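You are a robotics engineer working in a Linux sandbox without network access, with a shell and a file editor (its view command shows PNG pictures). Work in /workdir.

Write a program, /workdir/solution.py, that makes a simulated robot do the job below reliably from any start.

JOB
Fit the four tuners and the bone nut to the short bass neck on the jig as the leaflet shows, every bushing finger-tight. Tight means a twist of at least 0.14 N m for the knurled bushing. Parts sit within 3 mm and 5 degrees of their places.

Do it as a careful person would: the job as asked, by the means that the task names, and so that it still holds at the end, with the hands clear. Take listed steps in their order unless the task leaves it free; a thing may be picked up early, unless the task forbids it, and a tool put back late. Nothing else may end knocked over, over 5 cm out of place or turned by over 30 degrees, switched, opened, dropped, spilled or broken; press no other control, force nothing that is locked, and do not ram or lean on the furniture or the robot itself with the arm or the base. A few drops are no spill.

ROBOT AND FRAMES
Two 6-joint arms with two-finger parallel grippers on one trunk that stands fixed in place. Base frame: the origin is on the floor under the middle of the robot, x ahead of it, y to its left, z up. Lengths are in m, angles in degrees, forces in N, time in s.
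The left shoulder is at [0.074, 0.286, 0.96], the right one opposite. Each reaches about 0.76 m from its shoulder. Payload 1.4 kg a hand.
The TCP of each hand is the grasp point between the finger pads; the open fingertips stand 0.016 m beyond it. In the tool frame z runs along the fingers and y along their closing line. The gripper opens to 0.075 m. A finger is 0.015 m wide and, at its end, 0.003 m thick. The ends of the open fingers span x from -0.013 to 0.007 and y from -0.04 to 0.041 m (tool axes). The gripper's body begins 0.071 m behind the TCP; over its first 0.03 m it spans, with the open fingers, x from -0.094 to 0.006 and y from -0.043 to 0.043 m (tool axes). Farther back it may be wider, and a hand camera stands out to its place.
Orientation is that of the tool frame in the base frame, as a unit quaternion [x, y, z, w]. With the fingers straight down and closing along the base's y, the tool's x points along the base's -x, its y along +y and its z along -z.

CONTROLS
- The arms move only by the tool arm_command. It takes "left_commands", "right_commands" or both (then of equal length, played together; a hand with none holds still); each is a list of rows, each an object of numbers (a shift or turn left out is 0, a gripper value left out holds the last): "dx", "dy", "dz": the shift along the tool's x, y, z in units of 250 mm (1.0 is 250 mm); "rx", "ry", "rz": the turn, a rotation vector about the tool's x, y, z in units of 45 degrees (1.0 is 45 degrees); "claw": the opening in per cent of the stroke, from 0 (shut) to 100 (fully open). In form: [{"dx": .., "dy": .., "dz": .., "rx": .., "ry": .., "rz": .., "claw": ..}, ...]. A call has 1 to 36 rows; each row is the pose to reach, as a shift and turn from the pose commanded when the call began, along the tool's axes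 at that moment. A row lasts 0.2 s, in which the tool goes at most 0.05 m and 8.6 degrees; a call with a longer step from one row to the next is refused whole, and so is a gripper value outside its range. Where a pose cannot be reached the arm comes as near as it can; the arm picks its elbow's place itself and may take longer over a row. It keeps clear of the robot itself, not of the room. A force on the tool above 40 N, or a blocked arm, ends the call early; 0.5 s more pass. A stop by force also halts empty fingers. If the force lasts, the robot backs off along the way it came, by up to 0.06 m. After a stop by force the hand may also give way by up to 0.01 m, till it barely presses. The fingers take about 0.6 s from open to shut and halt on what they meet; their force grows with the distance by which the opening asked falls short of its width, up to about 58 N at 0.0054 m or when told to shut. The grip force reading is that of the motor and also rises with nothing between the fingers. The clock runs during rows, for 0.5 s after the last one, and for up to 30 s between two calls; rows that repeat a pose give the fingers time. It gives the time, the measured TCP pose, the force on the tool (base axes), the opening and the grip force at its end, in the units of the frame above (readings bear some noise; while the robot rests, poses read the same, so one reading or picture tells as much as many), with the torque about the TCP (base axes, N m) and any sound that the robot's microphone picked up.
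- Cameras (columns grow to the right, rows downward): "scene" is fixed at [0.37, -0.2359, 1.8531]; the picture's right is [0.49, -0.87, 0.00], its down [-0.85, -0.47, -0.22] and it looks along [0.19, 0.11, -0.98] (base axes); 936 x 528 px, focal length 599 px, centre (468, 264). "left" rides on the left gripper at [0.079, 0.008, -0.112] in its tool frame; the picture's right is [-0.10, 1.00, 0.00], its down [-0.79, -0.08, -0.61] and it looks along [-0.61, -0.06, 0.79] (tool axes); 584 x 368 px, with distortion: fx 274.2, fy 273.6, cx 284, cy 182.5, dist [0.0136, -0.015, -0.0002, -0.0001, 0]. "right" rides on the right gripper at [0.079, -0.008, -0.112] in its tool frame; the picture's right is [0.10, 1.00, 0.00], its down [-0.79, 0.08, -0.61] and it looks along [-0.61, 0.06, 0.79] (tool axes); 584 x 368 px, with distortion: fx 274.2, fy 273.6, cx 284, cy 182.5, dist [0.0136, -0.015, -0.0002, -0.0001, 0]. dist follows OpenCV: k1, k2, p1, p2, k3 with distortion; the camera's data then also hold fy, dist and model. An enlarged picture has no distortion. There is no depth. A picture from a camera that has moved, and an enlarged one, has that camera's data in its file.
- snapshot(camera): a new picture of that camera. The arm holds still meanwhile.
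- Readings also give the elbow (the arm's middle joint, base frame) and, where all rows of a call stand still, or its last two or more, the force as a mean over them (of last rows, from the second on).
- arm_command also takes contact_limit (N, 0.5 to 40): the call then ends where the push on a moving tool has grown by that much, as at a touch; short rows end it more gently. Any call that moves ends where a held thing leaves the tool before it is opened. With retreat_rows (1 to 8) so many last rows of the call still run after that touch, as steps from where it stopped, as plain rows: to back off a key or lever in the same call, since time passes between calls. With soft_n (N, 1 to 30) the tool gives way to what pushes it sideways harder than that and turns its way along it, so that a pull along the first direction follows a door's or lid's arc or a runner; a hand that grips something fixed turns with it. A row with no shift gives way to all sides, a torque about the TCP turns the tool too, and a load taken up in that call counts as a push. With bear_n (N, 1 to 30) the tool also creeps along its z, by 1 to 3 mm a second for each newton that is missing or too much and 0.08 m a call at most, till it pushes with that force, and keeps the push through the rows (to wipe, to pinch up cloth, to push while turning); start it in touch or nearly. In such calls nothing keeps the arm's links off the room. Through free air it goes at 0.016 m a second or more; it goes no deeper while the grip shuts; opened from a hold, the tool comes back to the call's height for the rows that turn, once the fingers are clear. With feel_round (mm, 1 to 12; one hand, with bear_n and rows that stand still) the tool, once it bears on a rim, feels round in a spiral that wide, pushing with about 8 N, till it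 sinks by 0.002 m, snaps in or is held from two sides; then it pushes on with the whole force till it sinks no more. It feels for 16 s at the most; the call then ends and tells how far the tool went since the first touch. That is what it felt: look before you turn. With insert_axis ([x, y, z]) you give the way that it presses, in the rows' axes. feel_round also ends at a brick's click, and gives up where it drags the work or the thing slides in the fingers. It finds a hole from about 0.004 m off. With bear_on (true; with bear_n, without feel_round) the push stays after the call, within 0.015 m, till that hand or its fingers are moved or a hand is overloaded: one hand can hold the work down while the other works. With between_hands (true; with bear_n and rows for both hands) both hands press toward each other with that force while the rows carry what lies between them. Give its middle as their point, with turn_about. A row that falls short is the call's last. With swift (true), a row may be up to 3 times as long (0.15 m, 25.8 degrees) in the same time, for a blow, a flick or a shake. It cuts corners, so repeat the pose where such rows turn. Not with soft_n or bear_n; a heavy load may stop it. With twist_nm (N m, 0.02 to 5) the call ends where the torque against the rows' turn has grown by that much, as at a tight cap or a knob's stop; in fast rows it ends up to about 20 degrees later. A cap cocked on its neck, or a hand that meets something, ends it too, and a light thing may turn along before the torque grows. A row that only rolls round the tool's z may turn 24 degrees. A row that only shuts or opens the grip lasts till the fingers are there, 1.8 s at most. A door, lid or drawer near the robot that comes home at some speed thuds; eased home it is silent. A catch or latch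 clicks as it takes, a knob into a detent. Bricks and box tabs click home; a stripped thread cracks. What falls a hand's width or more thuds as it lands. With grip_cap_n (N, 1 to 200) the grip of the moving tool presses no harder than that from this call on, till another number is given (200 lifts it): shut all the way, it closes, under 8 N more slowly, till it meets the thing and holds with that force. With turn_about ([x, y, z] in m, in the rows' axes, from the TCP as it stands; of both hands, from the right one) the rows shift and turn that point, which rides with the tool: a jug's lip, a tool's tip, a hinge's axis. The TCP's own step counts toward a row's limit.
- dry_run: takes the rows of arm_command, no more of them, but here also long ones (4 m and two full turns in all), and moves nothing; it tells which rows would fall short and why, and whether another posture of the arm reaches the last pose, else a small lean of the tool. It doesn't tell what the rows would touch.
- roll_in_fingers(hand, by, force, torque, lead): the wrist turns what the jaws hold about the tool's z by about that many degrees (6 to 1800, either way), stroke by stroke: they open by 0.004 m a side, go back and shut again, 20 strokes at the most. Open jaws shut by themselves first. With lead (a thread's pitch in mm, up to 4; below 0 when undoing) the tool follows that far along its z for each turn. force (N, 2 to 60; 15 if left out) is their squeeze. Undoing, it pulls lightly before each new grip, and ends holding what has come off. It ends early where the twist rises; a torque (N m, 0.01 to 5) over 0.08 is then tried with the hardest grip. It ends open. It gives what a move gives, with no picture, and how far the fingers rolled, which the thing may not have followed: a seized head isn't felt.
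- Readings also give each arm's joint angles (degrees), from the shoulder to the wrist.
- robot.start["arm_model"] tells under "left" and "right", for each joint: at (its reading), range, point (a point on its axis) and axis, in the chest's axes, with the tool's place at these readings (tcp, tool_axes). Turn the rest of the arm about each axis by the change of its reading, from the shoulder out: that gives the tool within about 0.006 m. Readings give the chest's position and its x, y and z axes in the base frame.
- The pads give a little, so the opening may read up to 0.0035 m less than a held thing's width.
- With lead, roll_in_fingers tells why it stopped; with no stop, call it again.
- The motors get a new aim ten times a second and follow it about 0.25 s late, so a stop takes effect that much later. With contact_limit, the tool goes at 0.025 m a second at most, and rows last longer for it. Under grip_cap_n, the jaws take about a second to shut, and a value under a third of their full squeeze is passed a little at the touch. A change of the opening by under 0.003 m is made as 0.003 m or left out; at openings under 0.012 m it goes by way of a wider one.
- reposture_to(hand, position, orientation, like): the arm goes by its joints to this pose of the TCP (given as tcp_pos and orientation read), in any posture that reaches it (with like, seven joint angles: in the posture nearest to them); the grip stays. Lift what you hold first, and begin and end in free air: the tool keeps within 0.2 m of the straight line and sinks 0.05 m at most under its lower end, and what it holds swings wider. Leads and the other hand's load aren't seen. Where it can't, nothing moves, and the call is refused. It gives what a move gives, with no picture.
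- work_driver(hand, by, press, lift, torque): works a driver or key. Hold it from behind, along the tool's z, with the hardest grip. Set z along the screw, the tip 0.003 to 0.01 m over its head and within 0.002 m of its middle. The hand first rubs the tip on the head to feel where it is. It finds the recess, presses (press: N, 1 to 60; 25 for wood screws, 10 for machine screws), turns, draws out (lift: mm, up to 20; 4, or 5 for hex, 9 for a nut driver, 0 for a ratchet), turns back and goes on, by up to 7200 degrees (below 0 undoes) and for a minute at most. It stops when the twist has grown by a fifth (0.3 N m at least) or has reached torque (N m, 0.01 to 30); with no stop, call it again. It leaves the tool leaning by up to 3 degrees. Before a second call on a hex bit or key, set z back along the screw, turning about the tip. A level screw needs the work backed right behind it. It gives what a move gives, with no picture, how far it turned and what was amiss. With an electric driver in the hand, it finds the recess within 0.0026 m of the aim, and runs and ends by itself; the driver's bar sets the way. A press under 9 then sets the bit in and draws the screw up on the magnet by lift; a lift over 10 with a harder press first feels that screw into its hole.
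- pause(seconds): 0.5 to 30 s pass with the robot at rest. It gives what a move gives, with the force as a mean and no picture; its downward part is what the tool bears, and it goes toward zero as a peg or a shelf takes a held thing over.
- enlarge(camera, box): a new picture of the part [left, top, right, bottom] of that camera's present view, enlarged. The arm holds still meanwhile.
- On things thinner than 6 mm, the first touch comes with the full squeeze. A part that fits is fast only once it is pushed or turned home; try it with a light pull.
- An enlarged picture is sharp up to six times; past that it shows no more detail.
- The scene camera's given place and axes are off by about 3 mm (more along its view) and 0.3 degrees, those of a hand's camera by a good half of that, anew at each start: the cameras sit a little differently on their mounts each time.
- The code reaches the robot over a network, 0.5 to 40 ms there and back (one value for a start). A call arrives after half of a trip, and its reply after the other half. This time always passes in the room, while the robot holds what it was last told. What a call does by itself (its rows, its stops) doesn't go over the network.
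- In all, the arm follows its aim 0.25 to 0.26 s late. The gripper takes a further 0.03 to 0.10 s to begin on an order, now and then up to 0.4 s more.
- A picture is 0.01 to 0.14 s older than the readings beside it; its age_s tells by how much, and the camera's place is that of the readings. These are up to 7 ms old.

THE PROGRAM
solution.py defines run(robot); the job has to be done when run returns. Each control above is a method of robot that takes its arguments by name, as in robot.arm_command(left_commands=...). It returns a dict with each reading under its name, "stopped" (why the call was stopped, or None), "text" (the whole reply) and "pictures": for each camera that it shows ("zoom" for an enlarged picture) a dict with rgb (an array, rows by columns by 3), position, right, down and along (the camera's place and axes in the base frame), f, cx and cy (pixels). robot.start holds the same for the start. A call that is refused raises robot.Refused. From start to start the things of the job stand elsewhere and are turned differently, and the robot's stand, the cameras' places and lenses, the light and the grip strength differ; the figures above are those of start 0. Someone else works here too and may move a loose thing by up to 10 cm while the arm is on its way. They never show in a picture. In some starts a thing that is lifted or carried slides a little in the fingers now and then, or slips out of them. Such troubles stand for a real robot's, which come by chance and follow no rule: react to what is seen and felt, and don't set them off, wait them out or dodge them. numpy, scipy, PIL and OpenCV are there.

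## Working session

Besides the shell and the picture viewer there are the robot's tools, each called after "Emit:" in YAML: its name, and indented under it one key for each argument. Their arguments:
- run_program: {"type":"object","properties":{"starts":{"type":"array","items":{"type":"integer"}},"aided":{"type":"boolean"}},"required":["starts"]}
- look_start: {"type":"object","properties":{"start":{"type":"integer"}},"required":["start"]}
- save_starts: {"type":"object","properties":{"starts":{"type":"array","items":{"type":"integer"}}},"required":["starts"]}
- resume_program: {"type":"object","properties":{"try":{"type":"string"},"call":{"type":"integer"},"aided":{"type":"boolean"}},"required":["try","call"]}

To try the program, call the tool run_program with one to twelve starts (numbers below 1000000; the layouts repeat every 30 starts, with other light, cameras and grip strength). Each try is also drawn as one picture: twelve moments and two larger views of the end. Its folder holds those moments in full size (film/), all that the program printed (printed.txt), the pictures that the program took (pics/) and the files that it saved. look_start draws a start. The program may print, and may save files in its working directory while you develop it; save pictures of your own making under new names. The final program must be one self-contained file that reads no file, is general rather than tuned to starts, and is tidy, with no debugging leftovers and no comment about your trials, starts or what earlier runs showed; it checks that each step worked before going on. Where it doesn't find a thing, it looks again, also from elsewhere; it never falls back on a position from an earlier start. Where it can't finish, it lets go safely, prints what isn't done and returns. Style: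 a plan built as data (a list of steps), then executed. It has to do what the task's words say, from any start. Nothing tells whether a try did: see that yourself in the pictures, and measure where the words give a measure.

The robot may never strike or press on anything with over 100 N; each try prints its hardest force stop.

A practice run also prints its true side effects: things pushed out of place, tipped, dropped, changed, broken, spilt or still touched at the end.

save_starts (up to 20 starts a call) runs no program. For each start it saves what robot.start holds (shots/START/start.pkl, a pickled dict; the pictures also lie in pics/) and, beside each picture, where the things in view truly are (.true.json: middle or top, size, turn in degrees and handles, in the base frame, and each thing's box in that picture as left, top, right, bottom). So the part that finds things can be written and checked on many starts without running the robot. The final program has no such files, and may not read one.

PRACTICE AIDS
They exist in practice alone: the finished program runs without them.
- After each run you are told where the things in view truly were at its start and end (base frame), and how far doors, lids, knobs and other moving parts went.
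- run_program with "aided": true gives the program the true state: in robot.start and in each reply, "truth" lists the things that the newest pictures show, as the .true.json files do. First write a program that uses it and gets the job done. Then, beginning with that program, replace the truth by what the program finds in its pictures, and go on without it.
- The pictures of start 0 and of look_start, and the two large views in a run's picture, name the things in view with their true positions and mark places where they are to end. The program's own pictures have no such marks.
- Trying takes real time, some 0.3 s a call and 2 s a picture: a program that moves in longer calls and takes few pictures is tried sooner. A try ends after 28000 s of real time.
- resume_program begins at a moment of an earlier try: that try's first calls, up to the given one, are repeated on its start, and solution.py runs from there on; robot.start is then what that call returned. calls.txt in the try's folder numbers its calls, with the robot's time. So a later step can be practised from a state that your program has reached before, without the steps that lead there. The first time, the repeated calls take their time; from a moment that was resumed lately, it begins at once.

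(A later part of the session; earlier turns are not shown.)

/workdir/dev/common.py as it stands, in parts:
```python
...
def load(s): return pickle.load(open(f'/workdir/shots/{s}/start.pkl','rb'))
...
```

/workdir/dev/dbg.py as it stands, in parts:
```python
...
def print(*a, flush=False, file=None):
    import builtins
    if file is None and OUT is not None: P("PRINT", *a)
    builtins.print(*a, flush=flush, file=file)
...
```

View /tmp/a.png

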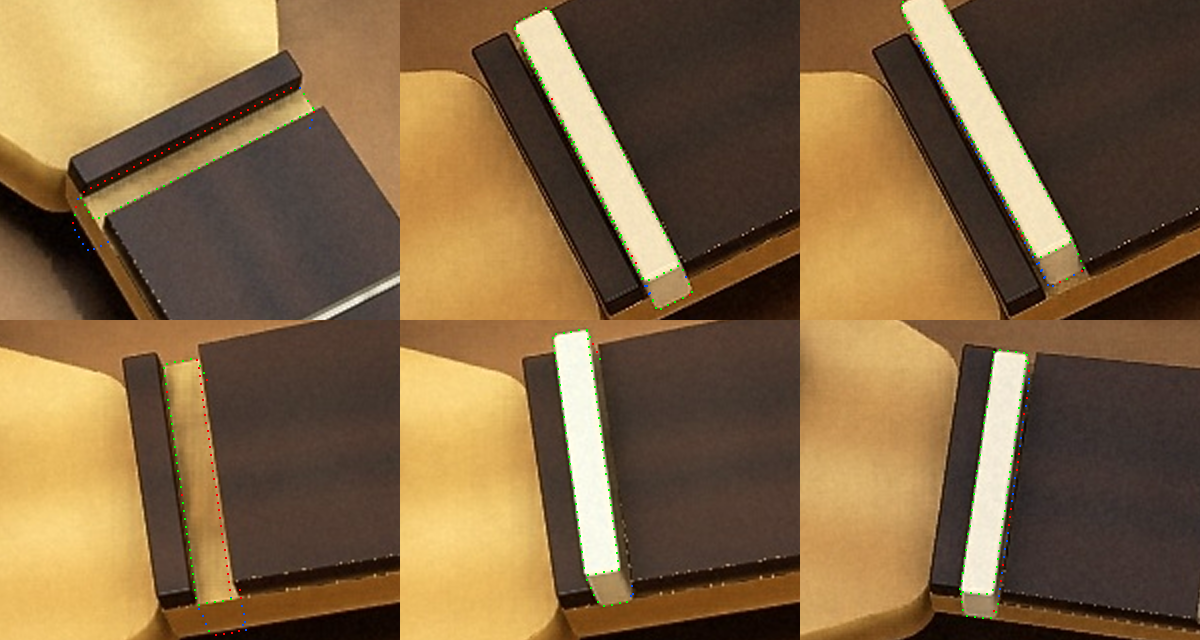

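```bash
cd /workdir; for d in runs/044*; do echo -n "$d: "; awk '/STEP the nut/{f=1} f' $d/log.txt | grep -E "press.*part \[|ABOVE nut" | awk '/press/{printf "p"} /ABOVE/{printf "|"} END{print ""}'; done; for d in runs/044*; do echo $d; awk '/STEP bushing . tight/{f=1;print;next} /STEP/{if(f)print; f=0} f' $d/log.txt | grep -E "STEP|SWEEP|f200|HALT|PRINT|None" | cut -c1-150; done
```

```text
runs/044_start150: ppppp||p|
runs/044_start151: p||p|||||
runs/044_start152: |pp|
runs/044_start154: pp|
runs/044_start156: p||p||pp|
runs/044_start158: pp||p||p||p|
runs/044_start160: p||p|
runs/044_start161: p|
runs/044_start163: p|
runs/044_start165: pp||p|
runs/044_start17: pp||p||p|
runs/044_start44: p|
runs/044_start150
[452 776s] STEP bushing 4 tight
[452 776s] SWEEP left lean 60 yaw 6..-36
[606 1186s] STROKE f200 short w 19.6 start [0.4 0.8 1.2] 1 trim [-1.9 -3.9 -1.1] end [-0.5 -3.1  0.1] h 0.0 twist 0.07
[612 1200s] STROKE f200 short w 19.6 start [-0.4 -0.3  0.1] 1 trim [-1.7 -4.  -0.8] end [-0.9 -2.2 -1.1] h 0.5 twist 0.07
[618 1214s] STROKE f200 short w 19.6 start [-0.2 -1.2  0.8] 1 trim [-1.4 -4.3 -0.5] end [-0.8 -2.3 -0.3] h 0.4 twist 0.07
[624 1229s] STROKE f200 short w 19.2 start [-1.3 -0.4 -0.7] 1 trim [-2.  -4.  -1.1] end [-1.9 -2.  -1.7] h 0.2 twist 0.09
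[630 1243s] STROKE f200 short w 19.2 start [-1.  -0.3  1. ] 1 trim [-2.  -3.9 -0.9] end [-1.9 -3.2 -0.3] h 0.1 twist 0.24
[633 1249s] STROKE f200 short w 19.2 start [-0.  -0.3 -0.1] 1 trim [-2.  -4.  -0.9] end [-0.8 -4.  -1.3] h 0.1 twist 0.54
[636 1252s] STEP the nut in its slot
runs/044_start151
[392 587s] STEP bushing 3 tight
[392 587s] SWEEP left lean 48 yaw 60..-54
[460 858s] STROKE f200 short w 19.6 start [ 0.3 -0.2  0.2] 1 trim [ 0.2 -4.1 -1.1] end [ 0.1 -0.7 -0.4] h -0.0 twist 0.12
[463 868s]   HALT time_s: 868.5 | left_tcp_pos: [0.6599, 0.3248, 0.8108] | left_orientation: [0.415, 0.811, -0.186, 0.368] | left_ft_force: [-0.6, -0.
[463 868s] STROKE f20 long w 13.2 start [ 0.8 -0.2  0.4] 1 trim [ 0.6 -4.2 -1. ] end [-3.8  5.6 -5.7] h 0.0 twist None
[466 872s] SWEEP left lean 48 yaw 60..-54
[474 887s] STROKE f200 short w 19.2 start [ 0.7 -1.   1.9] 1 trim [ 0.8 -4.6 -0.2] end [-0.1 -1.3  0.5] h 0.1 twist 0.38
[477 895s] STROKE f200 short w 19.2 start [-0.4  1.6  0.3] 1 trim [ 0.7 -3.9 -0.1] end [ 0.9 -0.2 -0.4] h -0.1 twist 0.29
[480 898s] STEP bushing 4 on its post
runs/044_start152
[318 493s] STEP bushing 2 tight
[318 493s] SWEEP left lean 52 yaw 60..-60
[379 776s] STROKE f200 short w 19.4 start [ 0.1 -0.7  0.2] 1 trim [-0.5 -2.8  0.6] end [-0.2 -0.9 -1.5] h 0.3 twist 0.10
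[385 801s]   HALT time_s: 801.0 | left_tcp_pos: [0.6611, 0.3208, 0.8129] | left_orientation: [0.399, 0.804, -0.202, 0.392] | left_ft_force: [-0.4, 0.1
[385 801s] STROKE f20 long w 13.7 start [-0.4 -0.6 -1.6] 1 trim [-0.7 -3.2 -1. ] end [-7.3  5.4 -8.1] h -0.2 twist None
[388 805s] SWEEP left lean 52 yaw 60..-60
[394 817s] STROKE f200 short w 19.2 start [0.6 1.5 1.8] 1 trim [-0.5 -2.6 -0.3] end [2.1 0.  0.5] h 0.1 twist 0.30
[397 824s] STROKE f200 short w 19.7 start [-0.5  0.6 -2.2] 1 trim [-0.7 -2.3 -1.2] end [-0.1 -1.4 -2.7] h -0.0 twist 0.23
[400 827s] STEP bushing 3 on its post
runs/044_start154
[444 695s] STEP bushing 4 tight
[444 695s] SWEEP left lean 48 yaw 54..-60
[507 980s] STROKE f200 short w 19.3 start [0.4 0.6 0.3] 1 trim [ 1.4 -3.2  0.6] end [ 0.6 -0.9 -2.2] h 0.2 twist 0.01
[513 1006s]   HALT time_s: 1006.3 | left_tcp_pos: [0.6627, 0.2868, 0.8318] | left_orientation: [0.481, 0.752, -0.179, 0.415] | left_ft_force: [2.1, 0.
[513 1006s] STROKE f20 long w 12.9 start [-1.   0.8 -1.2] 1 trim [ 1.  -2.4 -0.5] end [-4.5  4.5 -8.9] h -0.2 twist None
[516 1010s] SWEEP left lean 48 yaw 54..-60
[523 1025s] STROKE f200 short w 19.3 start [-0.3 -0.4  2.5] 1 trim [ 0.9 -2.5  0.5] end [ 0.8 -0.5 -0.2] h -0.0 twist 0.31
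[526 1032s] STROKE f200 short w 19.2 start [-1.  -1.4 -2.8] 1 trim [ 0.5 -3.1 -0.6] end [-2.4 -1.8 -3.9] h 0.0 twist 0.22
[529 1039s] STROKE f200 short w 19.3 start [-0.3 -0.5 -0.3] 1 trim [ 0.3 -3.3 -0.7] end [-0.6 -1.6 -1.3] h 0.0 twist 0.23
[532 1046s] STROKE f200 short w 19.3 start [-0.2 -0.1 -1.3] 1 trim [ 0.2 -3.4 -1.2] end [-1.1 -1.6 -2.6] h 0.1 twist 0.22
[535 1054s] STROKE f200 short w 19.3 start [-1.5 -0.2 -0.4] 1 trim [-0.4 -3.5 -1.4] end [-0.4 -1.4 -2.1] h -0.0 twist 0.16
[538 1061s] STROKE f200 short w 19.3 start [ 0.3  0.2 -0.6] 1 trim [-0.2 -3.4 -1.6] end [-0.5 -1.3 -2.2] h 0.1 twist 0.14
[541 1068s] STROKE f200 short w 19.3 start [-0.4  0.9  0.1] 1 trim [-0.4 -3.  -1.6] end [-0.3 -1.5 -1.6] h 0.0 twist 0.14
[544 1075s] STROKE f200 short w 19.5 start [ 0.3  0.  -0.2] 1 trim [-0.3 -3.  -1.7] end [-0.5 -1.  -1.6] h 0.0 twist 0.19
[550 1097s] STROKE f200 short w 19.5 start [ 0.5  0.2 -0.4] 1 trim [-0.2 -2.8 -1.6] end [-1.4 -1.8 -3.1] h -0.5 twist 0.20
[553 1104s] STROKE f200 short w 19.5 start [-2.9 -0.1 -0. ] 1 trim [-1.4 -2.8 -1.6] end [-0.2 -1.8 -1.3] h 0.4 twist 0.20
[556 1111s] STROKE f200 short w 19.5 start [ 0.2 -0.   0.2] 1 trim [-1.3 -2.8 -1.5] end [ 0.1 -1.3 -0.9] h 0.0 twist 0.24
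[559 1118s] STROKE f200 short w 19.5 start [-0.3 -0.6 -0.8] 1 trim [-1.4 -3.1 -1.8] end [-1.1 -1.5 -2.2] h 0.1 twist 0.20
[562 1125s] STROKE f200 short w 19.6 start [0.3 0.3 0.6] 1 trim [-1.3 -3.  -1.6] end [-0.2 -1.5 -0.9] h 0.0 twist 0.23
[565 1132s] STROKE f200 short w 19.5 start [-0.4 -0.3 -2. ] 1 trim [-1.4 -3.1 -2.4] end [-0.9 -1.8 -3.6] h -0.2 twist 0.26
[568 1139s] STROKE f200 short w 19.3 start [0.8 0.  1.1] 1 trim [-1.1 -3.1 -1.9] end [-0.2 -1.6 -0.6] h -0.1 twist 0.46
[571 1142s] STEP the nut in its slot
runs/044_start156
[371 616s] STEP bushing 2 tight
[371 616s] SWEEP left lean 52 yaw 42..-42
[459 916s] STROKE f200 short w 19.2 start [-0.  -0.3 -0.7] 1 trim [-0.2 -1.7  0.6] end [-1.4 -0.7 -2.7] h 0.1 twist 0.27
[462 922s] STROKE f200 short w 19.8 start [-0.1  0.  -1.4] 1 trim [-0.2 -1.7  0.1] end [ 0.4 -0.8 -1.5] h 0.5 twist 0.37
[465 925s] STEP bushing 3 on its post
runs/044_start158
[462 710s] STEP bushing 4 tight
[462 710s] SWEEP left lean 52 yaw 36..-48
[551 1027s] STROKE f200 short w 21.8 start [-0.3 -0.3 -0.2] 1 trim [-0.4 -4.8 -0.4] end [-0.4 -1.   0.8] h -0.2 twist 0.04
[557 1045s] STROKE f200 short w 19.8 start [ 0.2 -0.3 -1.4] 1 trim [-0.9 -4.9 -0.9] end [ 0.2 -1.1 -1.2] h 0.1 twist 0.19
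[560 1051s] STROKE f200 short w 19.5 start [1.  1.2 0.3] 1 trim [-0.5 -4.4 -0.8] end [-0.3 -1.3 -1. ] h -0.2 twist 0.15
[563 1057s] STROKE f200 short w 19.5 start [ 0.7  0.5 -0. ] 1 trim [-0.2 -4.2 -0.8] end [ 1.5 -1.4 -0.7] h -0.2 twist 0.46
[566 1064s] STROKE f200 short w 19.5 start [ 0.4 -1.4 -0. ] 1 trim [-0.  -4.7 -0.8] end [ 0.9 -1.3 -1.2] h -0.2 twist 0.46
[569 1067s] STEP the nut in its slot
runs/044_start160
[302 470s] STEP bushing 1 tight
[302 470s] SWEEP left lean 48 yaw 66..-42
[372 755s] STROKE f200 short w 19.2 start [ 0.7 -0.1  1. ] 1 trim [ 1.1 -3.6 -0.9] end [ 0.8 -0.8 -0.2] h 0.4 twist 0.08
[378 775s] STROKE f200 short w 19.2 start [ 0.3 -0.5 -0.3] 1 trim [ 1.4 -4.1 -1. ] end [ 1.2 -0.4 -0.7] h 0.0 twist 0.45
[381 782s] STROKE f200 short w 19.6 start [-1.6 -0.1 -1.8] 1 trim [ 0.7 -4.2 -1.7] end [ 0.  -1.  -2.6] h -0.1 twist 0.19
[384 788s] STROKE f200 short w 19.6 start [1.1 0.1 1. ] 1 trim [ 1.2 -4.1 -1.3] end [ 0.8 -0.9 -0.7] h -0.1 twist 0.21
[387 795s] STROKE f200 short w 19.6 start [-0.3  1.1 -0.4] 1 trim [ 1.1 -3.7 -1.5] end [ 1.4 -0.2 -1.3] h -0.2 twist 0.23
[390 798s] STEP bushing 2 on its post
runs/044_start161
[376 635s] STEP bushing 2 tight
[376 635s] SWEEP left lean 60 yaw 36..-36
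[482 970s] STROKE f200 short w 19.1 start [-0.6 -1.2 -0.5] 1 trim [-0.2 -5.6 -0.9] end [-0.7 -0.2 -0.4] h 0.2 twist 0.36
[485 976s] STROKE f200 short w 19.7 start [-0.2  0.7 -0.7] 1 trim [-0.3 -5.4 -1.2] end [-1.4 -0.2 -0.4] h 0.3 twist 0.33
[488 979s] STEP bushing 3 on its post
runs/044_start163
[314 462s] STEP bushing 2 tight
[314 462s] SWEEP left lean 48 yaw 72..-72
[369 721s] STROKE f200 short w 19.4 start [-0.1 -0.3  0.6] 1 trim [ 1.1 -2.3  2.9] end [ 0.4 -1.5 -1. ] h 0.1 twist 0.17
[372 727s] STROKE f200 short w 19.8 start [-0.7 -2.  -2.1] 1 trim [ 0.9 -3.   2.1] end [-0.3 -2.4 -2.5] h 0.3 twist 0.35
[375 733s] STROKE f200 short w 19.4 start [-0.7 -1.2 -1.9] 1 trim [ 0.6 -3.5  1.3] end [ 0.9 -0.4 -2.4] h 0.2 twist 0.38
[378 736s] STEP bushing 3 on its post
runs/044_start165
[288 425s] STEP bushing 1 tight
[288 425s] SWEEP left lean 52 yaw 48..-30
[386 762s] STROKE f200 short w 19.4 start [1.  0.6 0. ] 1 trim [ 2.1 -2.4  0.1] end [ 0.8 -0.9 -1.6] h 0.2 twist 0.56
[389 768s] STROKE f200 short w 19.0 start [-2.3 -1.6 -3. ] 1 trim [ 1.2 -3.  -1.1] end [-2.5 -1.9 -3.6] h 0.5 twist 0.42
[392 771s] STEP bushing 2 on its post
runs/044_start17
[276 419s] STEP bushing 1 tight
[276 419s] SWEEP left lean 60 yaw 36..-42
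[370 713s] STROKE f200 short w 19.7 start [0.4 0.8 0.2] 1 trim [ 0.8 -2.   1.6] end [ 0.1 -0.7 -1.3] h 0.4 twist 0.09
[379 738s] STROKE f200 short w 19.7 start [ 0.7 -0.4  0.7] 1 trim [ 0.5 -2.5  0.9] end [-1.5 -2.3 -1.2] h 0.1 twist 0.33
[382 744s] STROKE f200 short w 19.5 start [-1.3 -0.9 -1.3] 1 trim [ 0.  -2.8  0.4] end [ 0.2 -2.  -1.6] h 0.6 twist 0.53
[385 747s] STEP bushing 2 on its post
runs/044_start44
[297 461s] STEP bushing 2 tight
[297 461s] SWEEP left lean 48 yaw 54..-54
[367 735s] STROKE f200 short w 19.5 start [ 0.6 -0.1  0.1] 1 trim [-0.7 -2.7 -0.3] end [-0.9 -0.3 -0.9] h 0.1 twist 0.18
[370 741s] STROKE f200 short w 19.8 start [-1.2  0.1 -1.9] 1 trim [-1.1 -2.6 -1. ] end [-1.2 -0.5 -1.5] h 0.5 twist 0.37
[373 747s] STROKE f200 short w 19.5 start [ 0.3  0.2 -1.6] 1 trim [-1.  -2.5 -1.7] end [-0.5 -0.7 -1.7] h 0.2 twist 0.49
[376 750s] STEP bushing 3 on its post
```

```bash
cd /workdir; grep -h "STROKE f0" runs/044*/log.txt runs/035*/log.txt | awk '{print $NF}' | tr '\n' ' '; echo; grep "STROKE" runs/044_start154/log.txt | cut -c1-150 | head -24; python - <<'EOF'
import pickle,numpy as np
np.set_printoptions(linewidth=200,suppress=True,precision=2)
S=pickle.load(open('/workdir/runs/044_start154/sends.pkl','rb'))
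for s in S:
    if 445<s['n']<570 and 'stroke' in s['by'] and 'swing_back' not in s['by'] and len(s['aims'])<8: print(s['n'],s['force'],s['moment'],'lag',s['aims'][-1]-s['r1'])
EOF
```

```text
0.04 0.07 0.05 0.08 0.07 0.04 0.06 0.03 0.05 0.03 0.04 0.04 0.04 0.08 0.09 0.03 0.03 0.08 0.06 -0.01 0.07 0.03 0.08 0.10 0.09 0.02 0.06 0.06 0.04 0.06 0.08 0.06 0.04 0.00 0.07 -0.01 
[450 708s] STROKE f0 short w 34.0 start [ 0.9 -1.9 -2.2] 1 trim [ 0.4 -0.8 -0.9] end [0.4 1.2 1.6] h 5.9 twist 0.08
[453 719s] STROKE f20 long w 19.6 start [ 0.5 -2.5 -0.5] 1 trim [ 0.6 -1.8 -1.1] end [-0.3  0.3 -0.4] h 6.1 twist 0.10
[456 734s] STROKE f20 long w 19.8 start [ 0.3 -1.2 -0. ] 1 trim [ 0.7 -2.2 -1.1] end [-0.4 -0.7 -0.9] h 5.1 twist 0.07
[459 748s] STROKE f20 long w 20.1 start [ 1.5 -1.4  1.4] 1 trim [ 1.3 -2.8 -0.6] end [-0.1 -1.3 -0.1] h 5.0 twist 0.11
[462 763s] STROKE f20 long w 19.9 start [-0.5  0.8  0.5] 1 trim [ 1.1 -2.5 -0.4] end [-0.1 -0.6 -0.6] h 4.8 twist 0.12
[465 778s] STROKE f20 long w 19.6 start [ 0.6 -1.2  2. ] 1 trim [ 1.3 -3.   0.4] end [-0.7 -0.9  0.9] h 4.6 twist 0.07
[468 792s] STROKE f20 long w 19.8 start [-1.3  0.5  0.2] 1 trim [ 0.8 -2.8  0.5] end [-0.3 -0.6 -0.4] h 4.2 twist 0.04
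[471 808s] STROKE f20 long w 20.1 start [-0.2 -0.7  0.5] 1 trim [ 0.7 -3.1  0.7] end [-0.1 -1.  -0.4] h 4.0 twist 0.09
[474 822s] STROKE f20 long w 19.6 start [ 0.7 -0.  -0.3] 1 trim [ 1.  -3.1  0.6] end [-0.7 -0.9 -1.2] h 3.7 twist 0.09
[477 837s] STROKE f20 long w 19.6 start [-1.3  0.3 -1.2] 1 trim [ 0.5 -3.   0.1] end [-0.4 -1.5 -1. ] h 3.3 twist 0.08
[480 852s] STROKE f20 long w 20.1 start [0.  0.8 0. ] 1 trim [ 0.5 -2.6  0.1] end [-0.  -1.9 -1. ] h 2.9 twist 0.10
[483 866s] STROKE f20 long w 19.9 start [ 1.4 -0.2  0.2] 1 trim [ 1.1 -2.7  0.2] end [ 0.3 -2.5 -0.3] h 2.8 twist 0.10
[486 881s] STROKE f20 long w 19.6 start [-0.7 -1.1  1.2] 1 trim [ 0.8 -3.1  0.7] end [-0.5 -1.1 -0.2] h 2.5 twist 0.11
[489 896s] STROKE f20 long w 19.9 start [-0.6  0.5 -1. ] 1 trim [ 0.6 -2.9  0.3] end [-0.  -2.2 -1.6] h 2.2 twist 0.10
[492 911s] STROKE f20 long w 20.1 start [-0.3  0.1 -0.2] 1 trim [ 0.4 -2.9  0.2] end [ 0.7 -2.  -0.5] h 1.7 twist 0.13
[495 925s] STROKE f20 long w 19.8 start [ 0.5  0.1 -0.6] 1 trim [ 0.6 -2.8 -0. ] end [ 0.6 -1.7 -0.8] h 1.4 twist 0.10
[498 940s] STROKE f20 long w 19.8 start [ 0.6 -0.1  1. ] 1 trim [ 0.9 -2.9  0.4] end [ 0.2 -2.5  0.2] h 1.0 twist 0.10
[501 955s] STROKE f20 long w 20.1 start [ 0.3 -0.5  0.2] 1 trim [ 1.  -3.1  0.4] end [ 0.1 -1.9 -0.3] h 0.7 twist 0.08
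[504 969s] STROKE f20 long w 19.8 start [ 0.8 -0.9  0.3] 1 trim [ 1.3 -3.4  0.5] end [-0.3 -1.8 -0.7] h 0.4 twist 0.07
[507 980s] STROKE f200 short w 19.3 start [0.4 0.6 0.3] 1 trim [ 1.4 -3.2  0.6] end [ 0.6 -0.9 -2.2] h 0.2 twist 0.01
[510 991s] STROKE f20 long w 19.9 start [-0.1  1.2 -1.5] 1 trim [ 1.4 -2.7  0. ] end [ 0.7 -2.2 -0.9] h 0.7 twist 0.11
[513 1006s] STROKE f20 long w 12.9 start [-1.   0.8 -1.2] 1 trim [ 1.  -2.4 -0.5] end [-4.5  4.5 -8.9] h -0.2 twist None
[523 1025s] STROKE f200 short w 19.3 start [-0.3 -0.4  2.5] 1 trim [ 0.9 -2.5  0.5] end [ 0.8 -0.5 -0.2] h -0.0 twist 0.31
[526 1032s] STROKE f200 short w 19.2 start [-1.  -1.4 -2.8] 1 trim [ 0.5 -3.1 -0.6] end [-2.4 -1.8 -3.9] h 0.0 twist 0.22
450 [3.5, -1.5, -1.3] [-0.01, 0.04, 0.06] lag [-0.22 -1.77  0.66 -1.12 -0.66 -0.72]
507 [3.9, 0.4, -0.9] [-0.06, 0.13, 0.01] lag [-0.1  -1.4   0.59 -1.42 -0.9  -0.56]
523 [2.5, 0.0, 0.0] [-0.16, 0.17, 0.3] lag [-0.11 -1.38  0.21 -0.9  -1.13 -2.1 ]
526 [4.7, -0.2, 0.3] [-0.15, 0.07, 0.21] lag [-0.04 -1.51  1.14 -1.3  -1.38 -1.55]
529 [3.3, -1.4, -1.5] [-0.1, 0.08, 0.22] lag [-0.1  -1.69  1.1  -1.62 -1.41 -1.47]
532 [3.0, -0.7, 0.4] [-0.09, 0.12, 0.21] lag [-0.13 -1.61  1.2  -1.66 -1.52 -1.49]
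535 [2.6, -1.2, 0.6] [-0.07, 0.09, 0.15] lag [-0.05 -1.45  0.83 -1.41 -1.11 -1.33]
538 [3.5, -0.2, 1.7] [-0.04, 0.02, 0.13] lag [-0.17 -1.5   0.83 -1.33 -1.52 -1.46]
541 [3.7, -0.5, 0.0] [-0.09, 0.09, 0.13] lag [-0.05 -1.46  0.66 -1.16 -1.12 -1.18]
544 [2.5, -1.4, 0.5] [-0.09, 0.04, 0.18] lag [-0.2  -1.66  1.12 -1.66 -1.54 -1.47]
550 [3.8, -1.0, 0.4] [-0.06, 0.08, 0.19] lag [-0.12 -1.48  0.47 -0.59 -1.51 -1.2 ]
553 [3.4, -0.1, 0.0] [-0.08, 0.07, 0.2] lag [-0.02 -1.45  0.51 -0.98 -1.15 -1.46]
556 [3.0, -0.3, 0.9] [-0.09, 0.14, 0.23] lag [-0.2  -1.45  0.3  -0.64 -1.56 -1.37]
559 [2.4, -0.7, 0.2] [-0.06, 0.08, 0.19] lag [-0.12 -1.59  0.99 -1.35 -1.47 -1.46]
562 [3.3, -1.4, -1.0] [-0.08, 0.1, 0.22] lag [-0.06 -1.51  0.57 -1.02 -1.26 -1.58]
565 [2.8, 0.0, 1.2] [-0.11, 0.09, 0.26] lag [-0.11 -1.35  0.82 -1.31 -1.56 -1.57]
568 [2.5, -1.0, 0.1] [-0.13, 0.11, 0.45] lag [-0.03 -1.61  0.75 -1.34 -1.45 -2.78]
```

```bash
cd /workdir; for d in runs/044* runs/035*; do echo -n "$d: "; grep -E "fingers 0.0 -> 4[0-9]" $d/log.txt | head -1 | awk '{printf "%s N; ", $7}'; grep "f200" $d/log.txt | awk '{printf "%s ", $NF}'; echo; done
```

```text
runs/044_start150: 58 N; 0.07 0.07 0.07 0.09 0.24 0.54 
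runs/044_start151: 52 N; 0.12 0.38 0.29 
runs/044_start152: 58 N; 0.10 0.30 0.23 
runs/044_start154: 59 N; 0.01 0.31 0.22 0.23 0.22 0.16 0.14 0.14 0.19 0.20 0.20 0.24 0.20 0.23 0.26 0.46 
runs/044_start156: 56 N; 0.27 0.37 
runs/044_start158: 53 N; 0.04 0.19 0.15 0.46 0.46 
runs/044_start160: 54 N; 0.08 0.45 0.19 0.21 0.23 
runs/044_start161: 54 N; 0.36 0.33 
runs/044_start163: 60 N; 0.17 0.35 0.38 
runs/044_start165: 60 N; 0.56 0.42 
runs/044_start17: 58 N; 0.09 0.33 0.53 
runs/044_start44: 58 N; 0.18 0.37 0.49 
runs/035_start15: 58 N; 0.06 0.27 0.39 0.10 0.32 0.43 0.10 0.38 0.18 0.27 
runs/035_start16: 51 N; 0.09 0.18 0.46 0.44 0.07 0.39 0.44 0.05 0.44 0.29 0.05 0.48 0.55 
runs/035_start2: 58 N; 
runs/035_start3: 54 N; 0.09 0.37 0.43 0.10 0.47 0.19 0.23 0.54 0.59 0.44 0.37 0.46 
runs/035_start5: 52 N; 0.05 0.13 0.13 0.18 0.17 0.17 0.16 0.19 0.20 0.05 0.34 0.45 0.07 0.22 0.11 0.14 0.15 0.12 0.15 0.16 0.14 0.19 0.17 0.18 0.27 0.21 0.21 0.22 0.21 0.26 0.23 0.07 0.10 0.39 0.32 
runs/035_start9: 55 N; 0.06 0.31 0.36 0.09 0.40 0.14 None 0.20 0.23 0.08 0.19 0.47 0.46 0.10 0.02 0.23 0.27 None 0.41 0.40 
```

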